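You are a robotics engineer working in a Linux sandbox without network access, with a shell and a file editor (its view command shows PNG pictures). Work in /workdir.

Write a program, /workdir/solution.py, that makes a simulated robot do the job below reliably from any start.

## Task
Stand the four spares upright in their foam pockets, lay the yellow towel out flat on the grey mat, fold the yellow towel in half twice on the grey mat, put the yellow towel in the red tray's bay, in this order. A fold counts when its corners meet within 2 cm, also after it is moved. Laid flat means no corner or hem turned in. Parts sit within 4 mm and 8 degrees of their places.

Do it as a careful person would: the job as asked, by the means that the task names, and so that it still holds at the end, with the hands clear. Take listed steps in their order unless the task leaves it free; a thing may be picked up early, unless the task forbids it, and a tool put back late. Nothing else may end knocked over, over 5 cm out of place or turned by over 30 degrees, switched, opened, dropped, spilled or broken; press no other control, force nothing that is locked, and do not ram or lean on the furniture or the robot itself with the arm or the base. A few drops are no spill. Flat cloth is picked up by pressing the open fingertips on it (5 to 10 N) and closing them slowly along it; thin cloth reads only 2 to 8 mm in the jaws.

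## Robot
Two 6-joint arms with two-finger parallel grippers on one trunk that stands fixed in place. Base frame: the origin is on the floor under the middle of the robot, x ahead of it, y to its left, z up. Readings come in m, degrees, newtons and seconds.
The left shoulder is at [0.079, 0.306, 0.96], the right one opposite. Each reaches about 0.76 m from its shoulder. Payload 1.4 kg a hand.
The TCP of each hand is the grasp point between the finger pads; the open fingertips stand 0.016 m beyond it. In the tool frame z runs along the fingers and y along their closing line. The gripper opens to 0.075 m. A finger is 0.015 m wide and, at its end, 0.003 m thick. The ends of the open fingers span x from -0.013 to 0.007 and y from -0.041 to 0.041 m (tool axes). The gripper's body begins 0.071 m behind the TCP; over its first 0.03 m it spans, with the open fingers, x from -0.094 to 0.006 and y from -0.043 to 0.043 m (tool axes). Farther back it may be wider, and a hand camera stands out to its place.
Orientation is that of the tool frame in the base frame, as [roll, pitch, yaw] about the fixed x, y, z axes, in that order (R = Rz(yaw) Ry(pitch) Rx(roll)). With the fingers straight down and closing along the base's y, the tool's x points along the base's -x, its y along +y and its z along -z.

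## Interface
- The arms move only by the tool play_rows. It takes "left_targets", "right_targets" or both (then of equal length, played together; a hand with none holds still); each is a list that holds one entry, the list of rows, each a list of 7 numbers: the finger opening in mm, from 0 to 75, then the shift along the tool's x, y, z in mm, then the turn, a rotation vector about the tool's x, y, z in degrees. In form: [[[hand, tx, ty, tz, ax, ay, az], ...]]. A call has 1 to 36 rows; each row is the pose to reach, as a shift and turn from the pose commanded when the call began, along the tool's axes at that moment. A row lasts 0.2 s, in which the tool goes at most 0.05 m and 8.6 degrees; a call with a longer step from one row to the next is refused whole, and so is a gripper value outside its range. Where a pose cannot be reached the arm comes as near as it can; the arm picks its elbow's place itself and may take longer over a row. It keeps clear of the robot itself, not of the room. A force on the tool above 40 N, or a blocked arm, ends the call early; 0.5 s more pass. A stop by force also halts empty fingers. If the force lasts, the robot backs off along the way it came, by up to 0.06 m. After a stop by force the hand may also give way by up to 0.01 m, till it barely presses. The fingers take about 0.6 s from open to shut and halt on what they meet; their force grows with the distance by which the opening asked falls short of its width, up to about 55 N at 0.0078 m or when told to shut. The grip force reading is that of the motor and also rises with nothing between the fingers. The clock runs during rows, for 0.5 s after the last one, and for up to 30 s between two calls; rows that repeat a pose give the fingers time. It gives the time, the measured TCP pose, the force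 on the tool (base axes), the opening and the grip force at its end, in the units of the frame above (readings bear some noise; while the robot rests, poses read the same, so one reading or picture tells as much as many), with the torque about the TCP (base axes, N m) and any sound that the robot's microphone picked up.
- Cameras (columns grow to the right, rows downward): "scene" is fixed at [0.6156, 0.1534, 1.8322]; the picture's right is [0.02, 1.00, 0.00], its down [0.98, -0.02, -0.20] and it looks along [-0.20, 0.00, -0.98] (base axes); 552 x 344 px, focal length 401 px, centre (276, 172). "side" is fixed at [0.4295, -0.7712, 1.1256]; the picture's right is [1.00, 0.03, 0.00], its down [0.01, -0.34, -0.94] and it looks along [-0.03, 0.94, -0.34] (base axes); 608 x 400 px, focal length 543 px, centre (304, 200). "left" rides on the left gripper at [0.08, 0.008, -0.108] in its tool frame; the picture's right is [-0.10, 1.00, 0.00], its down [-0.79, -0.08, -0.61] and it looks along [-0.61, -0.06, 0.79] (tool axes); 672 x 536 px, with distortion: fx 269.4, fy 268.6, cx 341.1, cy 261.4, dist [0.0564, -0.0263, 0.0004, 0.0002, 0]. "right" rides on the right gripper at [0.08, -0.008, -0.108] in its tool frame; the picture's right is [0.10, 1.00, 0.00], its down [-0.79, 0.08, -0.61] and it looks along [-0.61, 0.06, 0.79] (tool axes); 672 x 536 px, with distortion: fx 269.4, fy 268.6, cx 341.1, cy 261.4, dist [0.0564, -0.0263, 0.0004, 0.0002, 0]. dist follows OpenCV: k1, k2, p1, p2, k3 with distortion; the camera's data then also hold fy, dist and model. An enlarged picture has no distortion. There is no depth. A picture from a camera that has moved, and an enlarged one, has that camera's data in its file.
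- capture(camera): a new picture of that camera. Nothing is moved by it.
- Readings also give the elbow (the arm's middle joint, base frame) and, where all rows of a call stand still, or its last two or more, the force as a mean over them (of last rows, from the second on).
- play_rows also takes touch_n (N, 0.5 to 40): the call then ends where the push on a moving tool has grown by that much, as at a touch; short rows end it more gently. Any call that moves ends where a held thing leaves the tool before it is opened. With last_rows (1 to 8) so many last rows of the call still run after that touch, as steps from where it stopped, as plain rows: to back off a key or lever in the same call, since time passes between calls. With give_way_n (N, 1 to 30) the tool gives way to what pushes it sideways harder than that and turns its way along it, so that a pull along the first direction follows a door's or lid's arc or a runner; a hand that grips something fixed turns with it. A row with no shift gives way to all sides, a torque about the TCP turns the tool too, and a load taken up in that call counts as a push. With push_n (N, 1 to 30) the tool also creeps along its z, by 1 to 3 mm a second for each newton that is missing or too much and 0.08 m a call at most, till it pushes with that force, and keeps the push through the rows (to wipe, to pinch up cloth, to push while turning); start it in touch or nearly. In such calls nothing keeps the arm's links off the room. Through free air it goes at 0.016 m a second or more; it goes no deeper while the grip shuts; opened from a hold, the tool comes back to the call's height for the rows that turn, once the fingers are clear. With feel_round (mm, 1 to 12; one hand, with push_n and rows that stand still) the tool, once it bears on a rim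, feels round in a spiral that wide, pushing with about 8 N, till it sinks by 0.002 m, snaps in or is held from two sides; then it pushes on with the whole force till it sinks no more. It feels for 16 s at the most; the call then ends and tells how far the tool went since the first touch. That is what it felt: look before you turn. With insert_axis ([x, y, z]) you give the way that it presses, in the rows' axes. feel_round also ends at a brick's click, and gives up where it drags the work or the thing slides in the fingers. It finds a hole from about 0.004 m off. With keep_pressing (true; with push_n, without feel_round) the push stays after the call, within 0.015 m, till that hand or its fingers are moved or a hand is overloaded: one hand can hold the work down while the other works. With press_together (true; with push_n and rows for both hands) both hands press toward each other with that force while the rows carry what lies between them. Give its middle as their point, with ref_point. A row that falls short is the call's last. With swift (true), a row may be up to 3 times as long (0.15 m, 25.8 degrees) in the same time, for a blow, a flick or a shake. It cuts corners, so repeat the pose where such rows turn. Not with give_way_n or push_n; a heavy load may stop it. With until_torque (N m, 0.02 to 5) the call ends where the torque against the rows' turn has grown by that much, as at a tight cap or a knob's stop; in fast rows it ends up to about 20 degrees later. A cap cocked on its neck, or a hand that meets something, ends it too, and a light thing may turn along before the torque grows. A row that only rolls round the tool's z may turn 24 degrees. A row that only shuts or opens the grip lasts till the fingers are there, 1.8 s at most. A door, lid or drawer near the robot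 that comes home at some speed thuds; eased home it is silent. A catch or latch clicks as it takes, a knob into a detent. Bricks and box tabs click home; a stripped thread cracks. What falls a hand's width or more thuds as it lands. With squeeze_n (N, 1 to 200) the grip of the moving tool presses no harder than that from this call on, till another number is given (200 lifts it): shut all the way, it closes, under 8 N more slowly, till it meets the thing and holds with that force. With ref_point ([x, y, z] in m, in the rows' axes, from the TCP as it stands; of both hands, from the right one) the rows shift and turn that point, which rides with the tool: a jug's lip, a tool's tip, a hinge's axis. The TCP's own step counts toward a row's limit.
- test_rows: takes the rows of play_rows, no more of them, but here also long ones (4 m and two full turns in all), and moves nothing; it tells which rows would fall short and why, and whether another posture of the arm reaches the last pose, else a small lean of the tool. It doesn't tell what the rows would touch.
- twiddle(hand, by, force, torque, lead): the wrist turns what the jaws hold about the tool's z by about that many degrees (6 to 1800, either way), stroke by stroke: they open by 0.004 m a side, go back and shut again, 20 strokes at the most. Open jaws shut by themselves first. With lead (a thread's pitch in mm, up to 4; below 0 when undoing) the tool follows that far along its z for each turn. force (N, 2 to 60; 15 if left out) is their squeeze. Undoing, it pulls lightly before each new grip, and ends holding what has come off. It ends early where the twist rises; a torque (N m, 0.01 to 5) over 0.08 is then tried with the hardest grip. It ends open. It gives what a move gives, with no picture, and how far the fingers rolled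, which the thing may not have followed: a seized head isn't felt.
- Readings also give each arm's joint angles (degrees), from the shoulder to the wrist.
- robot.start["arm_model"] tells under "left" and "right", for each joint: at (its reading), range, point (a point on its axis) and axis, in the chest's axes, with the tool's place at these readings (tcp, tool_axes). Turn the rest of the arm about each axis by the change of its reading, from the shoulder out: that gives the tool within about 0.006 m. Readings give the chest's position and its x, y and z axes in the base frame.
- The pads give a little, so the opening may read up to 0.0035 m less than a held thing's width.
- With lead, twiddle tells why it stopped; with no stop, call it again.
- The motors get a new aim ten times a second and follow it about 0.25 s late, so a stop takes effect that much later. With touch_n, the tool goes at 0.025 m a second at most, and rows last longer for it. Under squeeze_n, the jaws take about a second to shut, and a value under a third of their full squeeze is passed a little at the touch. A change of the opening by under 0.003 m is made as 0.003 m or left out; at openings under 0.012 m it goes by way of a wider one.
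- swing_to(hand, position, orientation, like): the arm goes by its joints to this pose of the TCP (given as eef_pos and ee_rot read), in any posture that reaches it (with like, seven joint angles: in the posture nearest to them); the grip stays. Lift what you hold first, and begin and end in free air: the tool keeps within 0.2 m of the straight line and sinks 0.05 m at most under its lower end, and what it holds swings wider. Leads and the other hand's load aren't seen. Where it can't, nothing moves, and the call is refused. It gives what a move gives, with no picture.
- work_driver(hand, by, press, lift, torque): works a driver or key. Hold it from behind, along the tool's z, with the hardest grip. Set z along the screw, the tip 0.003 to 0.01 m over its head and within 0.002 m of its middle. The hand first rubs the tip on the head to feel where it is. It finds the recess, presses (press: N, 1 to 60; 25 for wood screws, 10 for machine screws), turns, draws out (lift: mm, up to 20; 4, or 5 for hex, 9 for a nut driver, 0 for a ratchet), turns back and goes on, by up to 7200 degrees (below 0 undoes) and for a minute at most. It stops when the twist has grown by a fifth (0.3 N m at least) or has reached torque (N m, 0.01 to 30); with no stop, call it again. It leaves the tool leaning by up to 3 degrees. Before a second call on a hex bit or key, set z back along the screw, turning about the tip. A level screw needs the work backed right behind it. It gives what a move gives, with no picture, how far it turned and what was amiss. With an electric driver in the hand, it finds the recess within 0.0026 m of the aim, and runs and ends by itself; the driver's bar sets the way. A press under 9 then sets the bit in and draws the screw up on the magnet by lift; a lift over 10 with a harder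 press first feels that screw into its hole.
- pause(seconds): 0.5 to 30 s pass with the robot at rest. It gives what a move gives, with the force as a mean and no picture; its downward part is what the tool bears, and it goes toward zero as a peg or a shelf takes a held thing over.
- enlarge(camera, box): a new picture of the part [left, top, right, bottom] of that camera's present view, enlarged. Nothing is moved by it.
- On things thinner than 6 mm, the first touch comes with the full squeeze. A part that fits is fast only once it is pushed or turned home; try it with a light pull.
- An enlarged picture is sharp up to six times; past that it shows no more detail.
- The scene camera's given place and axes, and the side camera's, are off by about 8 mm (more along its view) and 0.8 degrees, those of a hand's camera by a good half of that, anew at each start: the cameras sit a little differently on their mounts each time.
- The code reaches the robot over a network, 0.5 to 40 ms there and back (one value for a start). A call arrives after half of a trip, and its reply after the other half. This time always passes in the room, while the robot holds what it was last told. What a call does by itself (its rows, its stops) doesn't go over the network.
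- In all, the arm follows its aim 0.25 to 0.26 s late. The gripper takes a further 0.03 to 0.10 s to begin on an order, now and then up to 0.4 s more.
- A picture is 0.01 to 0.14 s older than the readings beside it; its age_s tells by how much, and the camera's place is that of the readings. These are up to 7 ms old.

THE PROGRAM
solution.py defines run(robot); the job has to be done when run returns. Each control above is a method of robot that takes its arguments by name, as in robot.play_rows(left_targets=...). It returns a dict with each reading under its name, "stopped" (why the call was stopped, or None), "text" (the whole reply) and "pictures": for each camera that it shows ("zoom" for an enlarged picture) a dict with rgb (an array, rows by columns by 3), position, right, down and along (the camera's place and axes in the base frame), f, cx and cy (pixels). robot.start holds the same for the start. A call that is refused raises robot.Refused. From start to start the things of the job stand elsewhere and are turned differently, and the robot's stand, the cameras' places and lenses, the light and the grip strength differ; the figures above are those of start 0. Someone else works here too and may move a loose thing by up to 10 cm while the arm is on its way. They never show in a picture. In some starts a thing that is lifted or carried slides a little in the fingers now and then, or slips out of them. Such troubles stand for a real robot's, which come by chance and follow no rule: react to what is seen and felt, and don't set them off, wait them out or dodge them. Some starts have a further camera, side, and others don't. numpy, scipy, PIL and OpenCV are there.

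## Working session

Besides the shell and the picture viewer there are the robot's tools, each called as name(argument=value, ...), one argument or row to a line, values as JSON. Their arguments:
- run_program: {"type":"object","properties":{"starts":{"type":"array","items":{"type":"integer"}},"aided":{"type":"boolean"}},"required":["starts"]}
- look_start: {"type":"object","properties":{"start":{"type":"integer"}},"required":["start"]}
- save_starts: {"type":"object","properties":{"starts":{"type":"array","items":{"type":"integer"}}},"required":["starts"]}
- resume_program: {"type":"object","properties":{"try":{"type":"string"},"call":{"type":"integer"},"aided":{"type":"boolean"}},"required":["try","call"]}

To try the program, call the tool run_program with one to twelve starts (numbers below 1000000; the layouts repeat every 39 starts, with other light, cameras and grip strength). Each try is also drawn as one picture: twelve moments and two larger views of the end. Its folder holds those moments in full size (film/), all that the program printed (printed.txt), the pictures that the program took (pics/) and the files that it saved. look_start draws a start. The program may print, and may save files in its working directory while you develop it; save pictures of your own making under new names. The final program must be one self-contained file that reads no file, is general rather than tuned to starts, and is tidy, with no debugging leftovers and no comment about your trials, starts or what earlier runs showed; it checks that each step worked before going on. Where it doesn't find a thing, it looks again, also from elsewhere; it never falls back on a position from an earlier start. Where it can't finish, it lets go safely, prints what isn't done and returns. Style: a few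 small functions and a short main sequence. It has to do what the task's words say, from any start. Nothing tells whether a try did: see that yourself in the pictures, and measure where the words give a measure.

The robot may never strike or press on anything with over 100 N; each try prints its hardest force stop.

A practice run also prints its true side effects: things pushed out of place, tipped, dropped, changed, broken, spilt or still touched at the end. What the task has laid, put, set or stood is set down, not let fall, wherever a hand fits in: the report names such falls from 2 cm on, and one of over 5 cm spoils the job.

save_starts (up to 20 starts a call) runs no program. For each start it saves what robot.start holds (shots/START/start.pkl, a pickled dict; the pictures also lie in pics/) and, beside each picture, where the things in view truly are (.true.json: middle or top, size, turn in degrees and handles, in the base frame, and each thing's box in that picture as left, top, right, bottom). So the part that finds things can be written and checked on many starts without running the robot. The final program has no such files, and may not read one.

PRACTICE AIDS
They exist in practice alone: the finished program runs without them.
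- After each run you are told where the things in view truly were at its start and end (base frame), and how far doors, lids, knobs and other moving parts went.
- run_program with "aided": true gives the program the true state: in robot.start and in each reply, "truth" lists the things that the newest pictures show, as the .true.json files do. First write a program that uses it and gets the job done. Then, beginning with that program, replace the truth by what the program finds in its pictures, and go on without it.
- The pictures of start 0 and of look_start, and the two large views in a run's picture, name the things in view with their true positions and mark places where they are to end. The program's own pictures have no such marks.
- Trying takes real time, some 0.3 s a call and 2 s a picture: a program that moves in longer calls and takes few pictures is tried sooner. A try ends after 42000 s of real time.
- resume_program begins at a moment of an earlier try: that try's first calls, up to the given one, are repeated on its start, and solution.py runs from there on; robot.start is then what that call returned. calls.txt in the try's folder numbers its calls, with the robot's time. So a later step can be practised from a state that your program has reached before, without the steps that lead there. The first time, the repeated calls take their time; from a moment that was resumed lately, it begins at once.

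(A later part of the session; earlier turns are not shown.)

View /workdir/v/a.png

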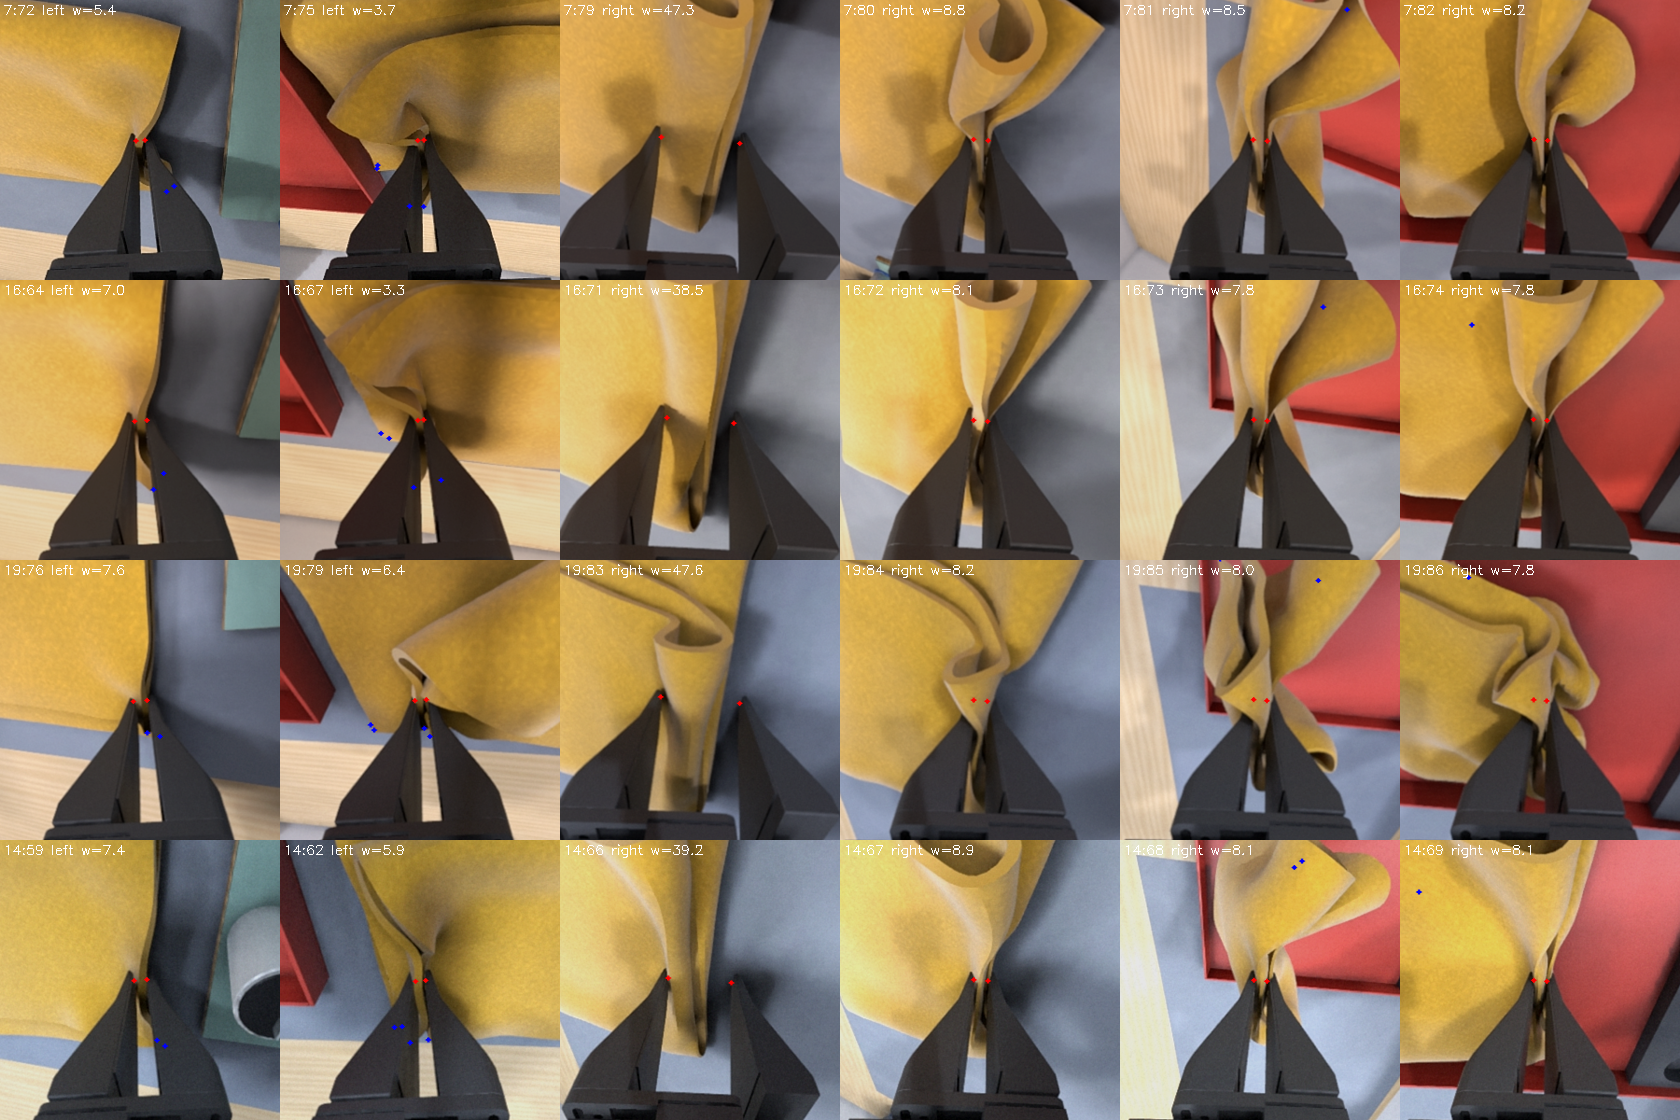

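```bash
cd /workdir; ls; wc -l src/*.py dev/*.py; cat src/a_base.py src/b_sight.py
```

```text
dev
mont.py
pics
runs
shots
solution.py
src
start0
v
    90 src/a_base.py
   195 src/b_sight.py
   345 src/c_arm.py
    35 src/d_room.py
    71 src/f_outline.py
   146 src/g_cloth.py
   220 src/h_towel.py
    21 dev/aid.py
    13 dev/an1.py
    24 dev/an2.py
    29 dev/an3.py
    49 dev/an4.py
    13 dev/an5.py
    12 dev/crop.py
    41 dev/fake.py
    31 dev/kin.py
    24 dev/lib.py
   221 dev/mot.py
    89 dev/old_towel.py
    19 dev/show.py
     6 dev/t1.py
     7 dev/t2.py
     6 dev/t3.py
    18 dev/t4.py
    31 dev/t5.py
    11 dev/t6.py
    28 dev/t7.py
    25 dev/t8.py
    21 dev/top.py
    94 dev/vis0.py
  1935 total
"""Stands four spares in their foam pockets, then spreads, folds and stows the yellow towel."""
import cv2
import numpy as np
from scipy import ndimage
from scipy.spatial.transform import Rotation
import pickle, time  #dbg
LOG = []  #dbg
def note(*words):  #dbg
    if not LOG: LOG.append(open('log.txt', 'a', buffering=1)); np.set_printoptions(precision=4, suppress=True, linewidth=220)  #dbg
    print(*words, file=LOG[0])  #dbg

HANDS = ("left", "right")
SIDE, OTHER = {"left": 1, "right": -1}, {"left": "right", "right": "left"}
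X, Y, Z = np.eye(3)

# Sizes in metres.
TABLE = 0.735
MAT_SIZE = (0.45, 0.70)
TRAY_SIZE, TRAY_RIM = (0.36, 0.23), TABLE + 0.030
BAY_SIZE, BAY_SHIFT, BAY_FLOOR = (0.266, 0.22), 0.042, TABLE + 0.004
BOARD_SIZE, BOARD_TOP = (0.32, 0.13), TABLE + 0.009
ROBOT_DECK, TRAVEL = 0.90, 0.91
FINGERTIP = 0.016


class Trouble(Exception):
    """A step could not be done."""


# ---------------------------------------------------------------- geometry

def norm(v):
    return float(np.linalg.norm(v))


def unit(v):
    return np.asarray(v, float) / max(norm(v), 1e-9)


def turn(vector):
    return cv2.Rodrigues(np.asarray(vector, float))[0]


def angle_of(R):
    return Rotation.from_matrix(R).as_rotvec()


def heading(yaw):
    return np.array([np.cos(yaw), np.sin(yaw), 0.0])


def bearing(v):
    return float(np.arctan2(v[1], v[0]))


def at_height(p, z):
    return np.array([p[0], p[1], z], float)


def shifted(pose, change, pivot):
    """A pose moved by change[:3] and turned about the pivot by change[3:]."""
    Q = turn(change[3:])
    return pivot + change[:3] + Q @ (pose[0] - pivot), Q @ pose[1]


def hand_down(closing, pitch=0.0):
    """The tool with its fingers down and closing along a level line, pitched about that line."""
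    y = unit(at_height(closing, 0))
    return turn(-y * pitch) @ np.c_[np.cross(y, -Z), y, -Z]


class Rect:
    """A level rectangle; its first axis points along yaw."""

    def __init__(self, centre, yaw, size):
        self.centre, self.yaw, self.size = np.array(centre, float), yaw, np.array(size, float)
        self.axes = turn(Z * yaw)

    def point(self, a, b, up=0.0):
        return self.centre + self.axes @ [a, b, up]

    def local(self, points):
        return (np.asarray(points) - self.centre) @ self.axes

    def outside(self, points):
        """How far points lie beyond the outline; negative inside."""
        return (np.abs(self.local(points)[..., :2]) - self.size / 2).max(-1)

    def corners(self):
        return np.array([self.point(*self.size * signs / 2) for signs in ((-1, -1), (1, -1), (1, 1), (-1, 1))])


# ---------------------------------------------------------------- pictures

GREY, DARK, WHITE, WOOD, RED, PALE, YELLOW, GREEN, BLUE, UNSEEN = (1 << i for i in range(10))


class View:
    """A picture with its camera, and a colour class for each pixel."""

    def __init__(self, picture, pose=None):
        self.picture, self.rgb = picture, picture["rgb"].astype(np.float32)
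        self.pose = pose or self.stated_pose(picture)
        self.focal = np.array([picture["f"], picture.get("fy", picture["f"])])
        self.middle = np.array([picture["cx"], picture["cy"]]) - 0.5
        self.dist = np.array(picture.get("dist", np.zeros(5)), float)
        self.limit = np.array(self.rgb.shape[1::-1]) - 1

    @staticmethod
    def stated_pose(picture):
        u, _, v = np.linalg.svd(np.c_[picture["right"], picture["down"], picture["along"]])
        return np.array(picture["position"], float), u @ v

    def project(self, points, pose=None):
        eye, R = pose or self.pose
        P = (np.asarray(points, float) - eye) @ R
        flat = np.clip(P[..., :2] / np.maximum(P[..., 2:], 1e-6), -3, 3)
        x, y = flat[..., 0], flat[..., 1]
        r = np.minimum(x * x + y * y, 2.8)
        k1, k2, p1, p2, _ = self.dist
        g = 1 + k1 * r + k2 * r * r
        bent = [x * g + 2 * p1 * x * y + p2 * (r + 2 * x * x), y * g + p1 * (r + 2 * y * y) + 2 * p2 * x * y]
        return np.stack(bent, -1) * self.focal + self.middle

    def rays(self, pixels):
        K = np.array([[self.focal[0], 0, self.middle[0]], [0, self.focal[1], self.middle[1]], [0, 0, 1]])
        flat = cv2.undistortPoints(np.asarray(pixels, float).reshape(-1, 1, 2), K, self.dist).reshape(-1, 2)
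        return np.c_[flat, np.ones(len(flat))] @ self.pose[1].T

    def on_level(self, pixels, z):
        rays = self.rays(pixels)
        return self.pose[0] + rays * ((z - self.pose[0][2]) / rays[:, 2])[:, None]

    def holds(self, pixels, margin=0):
        return ((pixels >= margin) & (pixels <= self.limit - margin)).all(-1)

    def sample(self, image, pixels):
        at = np.asarray(pixels, np.float32)
        grid = at.reshape(-1, at.shape[-2], 2)
        values = cv2.remap(image, grid[..., 0], grid[..., 1], cv2.INTER_LINEAR, borderMode=cv2.BORDER_REPLICATE)
        return values.reshape(at.shape[:-1] + image.shape[2:])

    def classes_at(self, pixels):
        i = np.clip(np.rint(pixels), 0, self.limit).astype(int)
        return np.where(self.holds(pixels), self.classes[i[..., 1], i[..., 0]], UNSEEN)

    def classify(self, grey_points):
        """Sorts the pixels by their colour relative to that of the mat, which is sought at grey_points."""
        light = np.log(cv2.GaussianBlur(self.rgb, (0, 0), 0.8) + 4)
        tone = np.dstack([light[..., 0] - light[..., 1], light[..., 2] - light[..., 1], light[..., 1]])
        pixels = self.project(grey_points)
        seen = self.sample(tone, pixels)[self.holds(pixels)]
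        seen = seen[(np.abs(seen[:, 0] + 0.06) < 0.15) & (seen[:, 1] > -0.08) & (seen[:, 1] < 0.4)]
        grey = [-0.05, 0.08, 4.9]
        if len(seen) > 10:
            grey = np.median(seen[seen[:, 2] > np.percentile(seen[:, 2], 90) - 0.45], 0)
        self.tone = tone - np.float32(grey)
        red, blue, bright = self.tone.transpose(2, 0, 1)
        rules = {RED: (red > 0.5) & (blue > -0.6), YELLOW: (blue < -0.6) & (red > 0.05),
                 GREEN: (red < -0.4) & (blue < -0.15), BLUE: (blue > 0.18) & (red < -0.13),
                 PALE: (red < -0.07) & (blue < -0.05), WOOD: (blue < -0.15) & (red > 0.04),
                 DARK: bright < -0.6, WHITE: bright > 0.25}
        self.classes = np.select(list(rules.values()), list(rules), GREY).astype(np.int16)
        return self

    def edge_offsets(self, pixels, normals, inner, outer, reach):
        """How far along each normal the picture changes from the inner colours to the outer ones."""
        steps = np.arange(-reach - 4, reach + 5)
        probes = pixels[:, None] + steps[None, :, None] * normals[:, None]
        classes, colours = self.classes_at(probes), self.sample(self.rgb, probes)
        before, after = classes & inner[:, None] > 0, classes & outer[:, None] > 0
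        slope = np.zeros(classes.shape)
        slope[:, 1:-1] = np.linalg.norm(colours[:, 2:] - colours[:, :-2], axis=2)
        score = slope / (1 + (steps / (0.7 * reach + 1)) ** 2)
        score[:, 4:-4] *= before[:, 1:-7] & before[:, 2:-6] & after[:, 6:-2] & after[:, 7:-1]
        rows, peak = np.arange(len(pixels)), score[:, 4:-4].argmax(1) + 4
        a, b, c = (slope[rows, peak + k] for k in (-1, 0, 1))
        return steps[peak] + np.clip(0.5 * (a - c) / np.minimum(a - 2 * b + c, -1e-3), -1, 1), score[rows, peak] > 3


def level_grid(centre, size, step):
    a, b = (np.arange(-s / 2, s / 2 + 1e-6, step) for s in size)
    return centre + np.stack(np.meshgrid(a, b, [0], indexing="ij"), -1)[:, :, 0]


def outline(rect, inner, outer, eye=None, step=0.008):
    """Edge samples of a rectangle: rows of point, direction, inner and outer colours.

    With an eye, the sides that face it are taken at their foot."""
    rows, corners = [], rect.corners()
    for a, b in zip(corners, np.roll(corners, -1, 0)):
        points = np.linspace(a, b, max(5, round(norm(b - a) / step + 0.1)))[1:-1]
        if eye is not None and (eye - a) @ np.cross(b - a, Z) > 0:
            points[:, 2] = TABLE
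        rows.append(np.c_[points, np.tile([*unit(b - a), inner, outer], (len(points), 1))])
    return np.vstack(rows)


def fit_edges(views, model, prior, reaches):
    """Finds the parameters with which model(view, parameters), a camera pose and edge samples, fits the views.

    Returns them with their covariance and the number of samples that agree."""
    x, stiffness = np.zeros(len(prior)), np.linalg.inv(prior)
    for reach in reaches:
        misfit, slopes = [], []
        for view in views:
            pose, edges = model(view, x)
            pixels = view.project(edges[:, :3], pose)
            along = view.project(edges[:, :3] + 1e-3 * edges[:, 3:6], pose) - pixels
            normals = along[:, ::-1] * [-1, 1] / np.linalg.norm(along, axis=1, keepdims=True).clip(1e-9)
            offsets, found = view.edge_offsets(pixels, normals, *edges[:, 6:].T.astype(int), reach)
            nudged = (model(view, x + d) for d in np.eye(len(x)) * 1e-6)
            moves = [((view.project(e[:, :3], p) - pixels) * normals).sum(1) / 1e-6 for p, e in nudged]
            misfit.append(-offsets[found])
            slopes.append(np.transpose(moves)[found])
        misfit, J, step = np.concatenate(misfit), np.vstack(slopes), np.zeros(len(x))
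        for share in (0.5, 0.35, 0.25, 0.18, 0.18):
            error, scale = misfit + J @ step, max(0.6, reach * share)
            weight = 1 / (2 * scale * (1 + (error / scale) ** 2)) ** 2
            H = J.T @ (J * weight[:, None]) + stiffness
            step -= np.linalg.solve(H, J.T @ (weight * error) + stiffness @ (x + step))
        x = x + step
    return x, np.linalg.inv(H), int((np.abs(misfit + J @ step) < 1.2).sum())


def spread(*sigmas):
    return np.diag(np.hstack(sigmas).astype(float) ** 2)


def find_rect(view, size, z, own, around):
    """The rectangle of this size, in front of the robot, that best holds its own colours within the others."""
    step, rim = 0.005, 7
    centre = np.array([0.45, 0.1, z])
    cells = np.rint(np.array(size) / step).astype(int)
    best = -np.inf, None
    for yaw in np.radians(np.arange(-87, 91, 3)):
        grid = centre + level_grid(np.zeros(3), (1.4, 1.4), step) @ turn(Z * yaw).T
        classes = view.classes_at(view.project(grid))
        score = ((classes & own > 0).astype(np.float32) - (classes & around > 0)) * (grid[..., 0] > 0.17)
        inside, ringed = (cv2.boxFilter(score, -1, tuple((cells + k)[::-1].tolist()), normalize=False,
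                                        borderType=cv2.BORDER_CONSTANT) for k in (0, 2 * rim))
        total = inside - (ringed - inside).clip(0) - 0.7 * (ringed - inside).clip(max=0)
        peak = np.unravel_index(total.argmax(), total.shape)
        if total[peak] > best[0]:
            best = total[peak], Rect(grid[peak], yaw, size)
    return best[1]


class Bench:
    """Where the mat, the tray and the board lie, and where the scene camera truly is."""

    def __init__(self, picture):
        view = View(picture).classify(level_grid([0.45, 0.1, TABLE], (0.4, 0.6), 0.02).reshape(-1, 3))
        self.mat = find_rect(view, MAT_SIZE, TABLE, GREY | WHITE, WOOD)
        view.classify(self.grey_points())
        self.tray = find_rect(view, TRAY_SIZE, TRAY_RIM, RED, GREY | WOOD)
        self.board = find_rect(view, BOARD_SIZE, BOARD_TOP, PALE, GREY | WOOD)
        self.eye = view.pose
        self.refine([view], (12, 8, 5, 3, 3), camera=1.0)

    @property
    def bay(self):
        return Rect(at_height(self.tray.point(BAY_SHIFT, 0), BAY_FLOOR), self.tray.yaw, BAY_SIZE)

    def grey_points(self):
        return level_grid(self.mat.centre, (0.42, 0.42), 0.016).reshape(-1, 3)

    def edges(self, eye, rects=None):
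        mat, tray, board = rects or (self.mat, self.tray, self.board)
        return np.vstack([outline(mat, GREY | DARK, WOOD), outline(tray, RED, GREY | WOOD | DARK, eye),
                          outline(board, PALE, GREY | WOOD | DARK)])

    def refine(self, views, reaches, camera):
        def guess(x):
            rects = [Rect(r.centre + [a, b, 0], r.yaw + c, r.size)
                     for r, (a, b, c) in zip((self.mat, self.tray, self.board), x[6:].reshape(3, 3))]
            return shifted(self.eye, x[:6], self.eye[0]), rects

        def model(view, x):
            pose, rects = guess(x)
            return pose, self.edges(self.eye[0], rects)

        prior = spread([0.01 * camera] * 3, [0.014 * camera] * 3, [0.02, 0.02, 0.05] * 3)
        x, _, self.support = fit_edges(views, model, prior, reaches)
        self.eye, (self.mat, self.tray, self.board) = guess(x)
```

```bash
cd /workdir; cat src/c_arm.py src/d_room.py
```

```text
# ---------------------------------------------------------------- arms

JOINTS = [0, 1, 3, 4, 5, 6]
BACKLASH = np.radians([0.22, 0.0, 0.0, 0.2, 0.0, 0.47])
SLACK = np.radians([0.3, 1.25, 0.95, 0.8, 0.5, 0.5]) + BACKLASH  # how far a joint trails its command
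STIFFNESS = np.array([80.0, 80.0, 80.0, 10.0, 10.0, 10.0])       # N m per radian


class Chain:
    """The kinematics of one arm, up to the middle between its fingertips."""

    def __init__(self, start, hand, error=np.zeros(12)):
        model, chest = start["arm_model"][hand], np.array(start["chest position"])
        points, axes = np.array(model["point"])[JOINTS] + chest, np.array(model["axis"])[JOINTS]
        tool = Rotation.from_matrix(np.transpose(model["tool_axes"])).as_matrix()
        self.home = np.radians(model["at"])[JOINTS] - error[:6]
        self.range = np.radians(model["range"])[JOINTS].T
        self.easy = self.range + np.radians([[4, 4, 30, 4, 4, 4], [-4] * 6])
        self.tip = shifted((model["tcp"] + chest + FINGERTIP * tool[:, 2], tool), error[6:], points[0])
        self.points = np.array([shifted((p, tool), error[6:], points[0])[0] for p in points])
        self.axes = np.array([turn(error[9:]) @ unit(a) for a in axes])

    def pose(self, q):
        """The fingertip pose at these joint angles, and its Jacobian."""
        R, t, points, axes = np.eye(3), np.zeros(3), [], []
        for point, axis, angle in zip(self.points, self.axes, q - self.home):
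            points.append(R @ point + t)
            axes.append(R @ axis)
            R = R @ turn(axis * angle)
            t = points[-1] - R @ point
        p = R @ self.tip[0] + t
        return (p, R @ self.tip[1]), np.c_[np.cross(axes, p - points), axes].T

    def solve(self, goal, q=None, limits=None):
        """Joint angles that reach the goal's position and, as nearly as the arm can, its orientation."""
        low, high = self.easy if limits is None else limits
        q = np.clip(self.guess(goal) if q is None else q, low, high)
        for weights in np.repeat([[1.0, 0.02], [1.0, 0.007]], 3, axis=1):
            for _ in range(30):
                (p, R), J = self.pose(q)
                error, J = weights * np.r_[goal[0] - p, angle_of(goal[1] @ R.T)], J * weights[:, None]
                for _ in range(4):
                    step = np.linalg.solve(J.T @ J + 0.005 * weights[3] ** 2 * np.eye(6), J.T @ error)
                    blocked = ((q <= low) & (step < -1e-9)) | ((q >= high) & (step > 1e-9))
                    if not blocked.any():
                        break
                    J[:, blocked] = 0
                q = np.clip(q + step * min(1, 0.3 / (np.abs(step).max() + 1e-9)), low, high)
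                if np.abs(step).max() < 3e-4:
                    break
        return q

    def guess(self, goal):
        q = np.radians([0.0, 45, 80, 50, 90, 0])
        q[0] = bearing(goal[0] - self.points[0]) * self.axes[0, 2]
        (_, R), J = self.pose(q)
        q[5] = angle_of(goal[1] @ R.T) @ J[3:, 5]
        return q


class Arm:
    """One arm: its readings, what it was last told, and what its camera has shown of its errors."""

    def __init__(self, start, hand):
        self.start, self.hand = start, hand
        self.stated = self.true = Chain(start, hand)
        self.base = self.stated.points[0]
        # Errors of the six joints, of the base's pose and of the camera's mount.
        self.error = np.zeros(18)
        self.doubt = spread([0.015] + [0.035] * 5, [0.015, 0.015, 0.004], [0.004, 0.004, 0.012],
                            [0.005] * 3, [0.006] * 3)
        self.play, self.strain, self.sag = np.zeros(6), np.zeros(6), np.radians([0, 0, -0.2, 0, 0, 0])
        self.read(start)
        self.command, self.aim, self.q_seen = self.reading, self.pose, self.q
        self.opening = 0.075

    def read(self, reply):
        R = Rotation.from_euler("xyz", reply[self.hand + "_ee_rot"], degrees=True).as_matrix()
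        self.reading = reply[self.hand + "_eef_pos"] + FINGERTIP * R[:, 2], R
        angles = np.radians(reply[self.hand + "_joint angles"])[JOINTS]
        self.q = self.stated.solve(self.reading, angles, self.stated.range) - self.play
        self.pose = self.true.pose(self.q)[0]
        self.width, self.squeeze = reply[self.hand + "_grip_width"], reply[self.hand + "_gripper_force"]
        self.force = np.array(reply[self.hand + "_force"])

    def nearest(self, goal):
        """The pose that the arm would take for this goal."""
        return self.true.pose(self.true.solve(goal))[0]

    def reaches(self, goal, slant=0.02):
        p, R = self.nearest(goal)
        return norm(p - goal[0]) < 0.002 and norm(angle_of(R @ goal[1].T)) < slant

    def commands(self, path, forces):
        """Poses to command so that the soft joints follow the path and press with these forces."""
        lag = self.stated.solve(self.command, self.q, self.stated.range) - self.q - self.strain - self.sag
        lag = np.clip(lag, -1.6 * SLACK, 1.6 * SLACK)
        low, high, poses = np.minimum(-SLACK, lag), np.maximum(SLACK, lag), []
        for before, q, force in zip([self.q] + path, path, forces):
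            lag = np.clip(lag + 12 * (q - before), low, high)
            self.strain = self.true.pose(q)[1][:3].T @ force / STIFFNESS
            told = np.clip(q + lag + self.strain + self.sag, *(self.stated.range + [[0.01], [-0.01]]))
            poses.append(self.stated.pose(told)[0])
        self.lag, self.play = lag, BACKLASH * np.clip(lag / SLACK, -1, 1)
        return poses

    def row(self, pose, opening):
        (p0, R0), (p, R) = self.command, pose
        shift = R0.T @ (p - p0 - FINGERTIP * (R - R0)[:, 2])
        return np.r_[opening * 1000, shift * 1000, np.degrees(angle_of(R0.T @ R))].tolist()

    def camera(self, picture):
        """The camera's believed pose, and how it depends on the errors."""
        (eye, axes), (p, R) = View.stated_pose(picture), self.reading
        mount = R.T @ (eye - p), R.T @ axes
        mount = shifted(mount, self.error[12:], mount[0])
        (p, R), J = self.true.pose(self.q)
        eye = p + R @ mount[0]
        slopes = np.c_[lever(eye - p) @ J, lever(eye - self.base), np.kron(np.eye(2), R)]
        return (eye, R @ mount[1]), slopes

    def finger_offset(self, view):
        """How far from their stated place, in tool axes, a picture shows the ends of the open fingers."""
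        (p, R), light = self.reading, cv2.GaussianBlur(view.rgb.max(2), (0, 0), 0.5)
        ends = np.array([p + R @ [0.007, side * (self.width / 2 + 0.0015), 0] for side in (-1, 1)])
        patch, found = np.stack(np.meshgrid(np.arange(-30, 30, 0.25), np.arange(-26, 36, 0.25)), -1), []
        for pixel in view.project(ends):
            values = view.sample(light, pixel + patch)
            blobs = ndimage.label(values < np.percentile(values, [4, 50]).mean())[0]
            rows, columns = np.nonzero(blobs == np.bincount(blobs[-1], blobs[-1] > 0).argmax())
            found.append(pixel + [patch[0, columns[rows < rows.min() + 6], 0].mean(), patch[rows.min(), 0, 1]])
        a, b = view.rays(found)
        depths = np.linalg.lstsq(np.c_[-a, b], ends[1] - ends[0], rcond=None)[0]
        return R.T @ (view.pose[0] + np.c_[a, b] @ depths / 2 - ends.mean(0))

    def learn_fingers(self, offset):
        slopes = np.c_[np.zeros((3, 12)), -lever(np.array([-0.075, 0, 0.124]))[:3]]
        left_over = spread([0.0006] * 3)
        self.learn(slopes, slopes @ self.doubt @ slopes.T + left_over, offset - slopes @ self.error, left_over)

    def learn(self, slopes, prior, change, left_over):
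        """Kalman update from a fit that began with this prior and ended at change with left_over doubt."""
        gain = self.doubt @ slopes.T @ np.linalg.inv(prior)
        self.error = self.error + gain @ change
        self.doubt = self.doubt - gain @ (prior - left_over) @ gain.T
        self.true = Chain(self.start, self.hand, self.error[:12])
        self.pose = self.true.pose(self.q)[0]


def lever(arm):
    """How a small shift and turn about a pivot move a point at this distance from it."""
    return np.block([[np.eye(3), np.cross(np.eye(3), arm).T], [np.zeros((3, 3)), np.eye(3)]])


def between(a, b, share):
    return a[0] + (b[0] - a[0]) * share, a[1] @ turn(angle_of(a[1].T @ b[1]) * share)


def around(base, a, b, share):
    """A point on the way from a to b, which is straight except where it would pass close to the base."""
    p = a + (b - a) * share
    out, least = at_height(p - base, 0), min(0.22, norm((a - base)[:2]), norm((b - base)[:2]))
    return p + unit(out) * max(0.0, least - norm(out))


def rows_needed(a, b):
    return max(norm(b[0] - a[0]) / 0.046, norm(angle_of(a[1].T @ b[1])) / 0.146)


class Rig:
    """The robot: moves both arms in the frame of the bench, and takes located pictures."""

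    def __init__(self, robot):
        self.robot = robot
        self.arm = {hand: Arm(robot.start, hand) for hand in HANDS}
        self.scene = robot.start["pictures"]["scene"]
        self.bench, self.things = None, []

    def call(self, control, **arguments):
        reply = getattr(self.robot, control)(**arguments)
        if "left_eef_pos" in reply:
            for arm in self.arm.values():
                arm.read(reply)
        self.last = reply  #dbg
        if "t" in reply: self.t = reply["t"]  #dbg
        if "truth" in reply: self.truth = {**getattr(self, "truth", {}), **{t["name"]: t for t in reply["truth"]}}  #dbg
        return reply

    def play(self, paths, openings=None, forces=None, **options):
        """Follows joint paths of equal length; returns why that was stopped, if it was."""
        count = len(next(iter(paths.values())))
        plans, rows = {}, {hand: [] for hand in paths}
        for hand, path in paths.items():
            arm = self.arm[hand]
            push = np.broadcast_to((forces or {}).get(hand, 0.0), (count, 3))
            plans[hand] = [arm.command] + arm.commands(path, push)
            arm.aim = arm.true.pose(path[-1])[0]
        for i in range(count):
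            parts = int(max(rows_needed(*plan[i:i + 2]) for plan in plans.values())) + 1
            for hand, plan in plans.items():
                opening = openings[hand][i] if openings else self.arm[hand].opening
                rows[hand] += [(between(*plan[i:i + 2], (k + 1) / parts), opening) for k in range(parts)]
        while rows[hand]:
            turned = [max(norm(self.arm[h].row(*rows[h][k])[4:]) for h in rows) for k in range(len(rows[hand]))]
            length = min(36, np.argmax(np.r_[turned, 180] > 165))
            batch, rows = {h: r[:length] for h, r in rows.items()}, {h: r[length:] for h, r in rows.items()}
            targets = {hand + "_targets": [[self.arm[hand].row(*r) for r in batch[hand]]] for hand in batch}
            reply = self.call("play_rows", **targets, **options)
            for hand in batch:
                arm = self.arm[hand]
                arm.command, arm.opening = batch[hand][-1]
                if reply["stopped"]:
                    arm.command, arm.strain = arm.reading, np.zeros(6)
                elif any(key.startswith(hand + " hand out of reach") for key in reply):
                    arm.command, arm.strain = arm.stated.pose(arm.q + arm.lag + arm.sag)[0], np.zeros(6)
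                    note("SHORT", hand, [v for k, v in reply.items() if "out of reach" in k])  #dbg
            if reply["stopped"]:
                note("STOP", reply["stopped"][:110])  #dbg
                break
        for hand in paths: a = self.arm[hand]; note(f"   t={reply['t']} {hand} p={a.pose[0]} e={np.round((a.pose[0] - a.aim[0]) * 1000, 1)} r={np.degrees(angle_of(a.pose[1] @ a.aim[1].T)).round(1)} tilt={np.degrees(np.arccos(-a.pose[1][2, 2])):.0f} F={a.force} w={a.width} g={a.squeeze} dq={np.degrees(a.q - paths[hand][-1]).round(1)}")  #dbg
        return reply["stopped"]

    def move(self, ways, step=0.04, swing=False, opening=None, **options):
        """Takes each hand through its poses: along straight lines, or round its base with swing."""
        ways = {hand: way if isinstance(way, list) else [way] for hand, way in ways.items()}
        paths = {hand: [self.arm[hand].q] for hand in ways}
        legs = list(zip(*ways.values()))
        for goals in legs:
            ends = {}
            for hand, goal in zip(ways, goals):
                chain = self.arm[hand].true
                ends[hand] = [(q, chain.pose(q)[0]) for q in (paths[hand][-1], chain.solve(goal))]
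            length = max(max(norm(b[0] - a[0]) / step, np.abs(q1 - q0).max() / 0.14)
                         for (q0, a), (q1, b) in ends.values())
            shares = np.linspace(0, 1, int(length) + 2)[1:]
            if goals is legs[-1] and length * step > 0.012:
                shares = np.r_[shares[:-1], 1 - shares[0] * np.array([0.4, 0.12, 0])]
            for hand, ((q0, a), (q1, b)) in ends.items():
                chain = self.arm[hand].true
                for share in shares:
                    q, p = q0 + (q1 - q0) * share, a[0] + (b[0] - a[0]) * share
                    if swing:
                        p = around(self.arm[hand].base, a[0], b[0], share)
                    paths[hand].append(chain.solve((p, chain.pose(q)[0][1]), q, chain.range))
        for hand in ways if opening is not None else ():
            self.arm[hand].opening = opening
        return self.play({hand: path[1:] for hand, path in paths.items()}, **options)

    def travel(self, goals, height=TRAVEL, **options):
        """Goes up to a safe height, across, and down to the goals."""
        ways = {}
        for hand, (p, R) in goals.items():
            here, turned = self.arm[hand].pose
            ways[hand] = [(at_height(here, max(here[2], height)), turned), (at_height(p, max(p[2], height)), R), (p, R)]
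        legs = [k for k in range(3) if k == 1 or any(
            norm(way[k][0] - (way[1][0] if k else self.arm[hand].pose[0])) > 0.005 for hand, way in ways.items())]
        return self.move({hand: [way[k] for k in legs] for hand, way in ways.items()}, 0.045, swing=True, **options)

    def settle(self, goals, tolerance=0.0015, tries=2):
        """Repeats the move until the hands have got there."""
        for _ in range(tries):
            off = {hand: goal for hand, goal in goals.items() if norm(self.arm[hand].pose[0] - goal[0]) > tolerance}
            if not off:
                return
            self.move(off)

    def lift(self, hands, height, **options):
        return self.move({h: (self.arm[h].pose[0] + height * Z, self.arm[h].aim[1]) for h in hands}, **options)

    def grip(self, hands, opening, **options):
        targets = {hand + "_targets": [[[opening * 1000] + [0.0] * 6]] for hand in hands}
        reply = self.call("play_rows", **targets, **options)
        for hand in hands:
            arm = self.arm[hand]
            arm.opening = opening
            if reply["stopped"]:
                arm.command, arm.strain = arm.reading, np.zeros(6)
        note("   grip", reply["t"], [(self.arm[h].width, self.arm[h].squeeze) for h in hands], reply["stopped"])  #dbg

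    def park(self, hands=HANDS):
        """Swings the hands aside, out of the scene camera's view of the bench."""
        ways = {}
        for hand in hands:
            out = heading({"left": 1.33, "right": -0.26}[hand])
            goal = at_height(self.arm[hand].base + 0.22 * out, 0.98)
            if norm(self.arm[hand].pose[0] - goal) > 0.02:
                ways[hand] = goal, hand_down(np.cross(Z, out))
        if ways:
            self.travel(ways)

    def look(self, hand):
        """A picture from a hand, located on the bench by its edges; this also corrects the arm's model."""
        arm = self.arm[hand]
        picture = self.call("capture", camera=hand)["pictures"][hand]
        drift = min(1.0, np.abs(arm.q - arm.q_seen).max() / 0.5)
        arm.doubt, arm.q_seen = arm.doubt + drift * spread([0.004] * 6, [0.001] * 3, [0] * 9), arm.q
        pose, slopes = arm.camera(picture)
        prior = slopes @ arm.doubt @ slopes.T + spread([0.0005] * 3, [0.002] * 3)
        view, edges = View(picture, pose).classify(self.bench.grey_points()), self.bench.edges(pose[0])
        reaches = (48, 32, 20, 12, 6, 3) if np.trace(prior[3:, 3:]) > 0.03 ** 2 else (16, 10, 6, 3)
        change, left_over, support = fit_edges([view], lambda _, x: (shifted(pose, x, pose[0]), edges), prior, reaches)
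        before = arm.pose  #dbg
        if support >= 20:
            arm.learn(slopes, prior, change, left_over)
            view.pose = shifted(pose, change, pose[0])
        note("   look", hand, support, "d", ((arm.pose[0] - before[0]) * 1000).round(1), np.degrees(change[3:]).round(1), "sd", (np.sqrt(np.diag(left_over))[:3] * 1000).round(1))  #dbg
        self.keep(picture, view, hand)  #dbg
        return view

    def get_bearings(self):
        """Finds the bench, and from above it where each hand and its fingertips truly are."""
        self.park()
        self.bench = Bench(self.call("capture", camera="scene")["pictures"]["scene"])
        offsets = {hand: [] for hand in HANDS}
        for ahead, aside, up, twist in ((-0.1, 0.16, 0.2, 0.3), (-0.05, 0.15, 0.13, -0.3), (-0.08, 0.15, 0.11, 0.1)):
            middle = self.bench.mat.centre + [ahead, -0.03, up]
            self.move({h: (middle + SIDE[h] * aside * Y, hand_down(heading(np.pi / 2 - SIDE[h] * twist)))
                       for h in HANDS}, 0.045, swing=True, opening=0.075)
            for hand in HANDS:
                offsets[hand].append(self.arm[hand].finger_offset(View(self.look(hand).picture)))
        for hand in HANDS:
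            self.arm[hand].learn_fingers(np.median(offsets[hand], 0))
            note("FINGERS", hand, (np.array(offsets[hand]) * 1000).round(1).tolist())  #dbg

    def enlarge(self, camera, view, centre, radius):
        """An enlarged picture of what a camera, located by this view, sees around a point."""
        pixels = view.project(centre + radius * np.r_[view.pose[1].T[:2], -view.pose[1].T[:2]])
        box = np.clip([pixels.min(0), pixels.max(0)], 0, view.limit + 1).round().astype(int)
        if (box[1] - box[0]).min() < 10:
            raise Trouble("a place is out of the camera's view")
        picture = self.call("enlarge", camera=camera, box=box.ravel().tolist())["pictures"]["zoom"]
        pose = view.pose[0], view.pose[1] @ View.stated_pose(view.picture)[1].T @ View.stated_pose(picture)[1]
        closer = View(picture, pose)
        self.keep(picture, closer, "zoom" if camera == "scene" else "near")  #dbg
        return closer

    def overview(self, centre, radius):
        return self.enlarge("scene", View(self.scene, self.bench.eye), centre, radius).classify(self.bench.grey_points())

    def keep(self, picture, view, tag):  #dbg
        self.kept = getattr(self, "kept", 0) + 1  #dbg
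        pickle.dump(dict(picture=picture, pose=view.pose, bench=dict(eye=self.bench.eye, **{n: (r.centre, r.yaw, r.size) for n, r in vars(self.bench).items() if isinstance(r, Rect)}), t=self.t, truth=getattr(self, "truth", None), arms={h: dict(pose=a.pose, reading=a.reading, width=a.width, error=a.error) for h, a in self.arm.items()}), open(f"v{self.kept:03d}_{tag}.pkl", "wb"))  #dbg
        note("   view", self.kept, tag)  #dbg


# ---------------------------------------------------------------- room for the hands

def hand_points(opening):
    """Points on the outside of a hand, in tool axes from the middle between its fingertips."""
    points = [[0.087 + a, b, -0.133 + c] for a, b, c in 0.017 * np.r_[np.eye(3), -np.eye(3)]]
    points += [[x, 0, -0.135] for x in (0.02, 0.045)]
    for up in (0.0, 0.008, 0.016, 0.026, 0.04, 0.056, 0.071):
        back, thick = np.interp(up, [0, 0.04, 0.058, 0.071], [0.009, 0.04, 0.06, 0.094]), 0.003 + 0.54 * up
        for x in np.linspace(0.007, -back, 2 + int(back / 0.012)):
            points += [[x, side * (opening / 2 + t), -up] for side in (-1, 1) for t in (0, thick / 2, thick)]
    points += [[x, y, -0.08] for x in (-0.094, -0.044, 0.006) for y in (-0.043, 0, 0.043)]
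    points += [[-0.044 + 0.035 * a, 0.035 * b, -up] for a, b, _ in map(heading, range(6)) for up in (0.13, 0.19)]
    return np.array(points)


def heights(bench, points, things=()):
    """The height of what stands below the points; things are (centre, radius, top)."""
    tops = np.where(bench.board.outside(points) < 0.003, BOARD_TOP, TABLE)
    tray = bench.tray.outside(points)
    tops = np.where(tray < 0.004, np.where(bench.bay.outside(points) < -0.004, BAY_FLOOR, TRAY_RIM), tops)
    tops = np.where((points[..., 0] < 0.19) & (np.abs(points[..., 1]) < 0.44), ROBOT_DECK, tops)
    for centre, radius, top in things:
        tops = np.where(np.linalg.norm(points[..., :2] - centre[:2], axis=-1) < radius, np.maximum(tops, top), tops)
    return tops


def headroom(bench, pose, opening, things=()):
    """The least gap under the hand, not counting that between its fingers' ends and the surface they work on."""
    shape = hand_points(opening)
    points = pose[0] + shape @ pose[1].T
    tops = heights(bench, points, things)
    working = (shape[:, 2] > -0.03) & (tops < heights(bench, pose[0]) + 0.005)
    return (points[:, 2] - tops)[~working].min()
```

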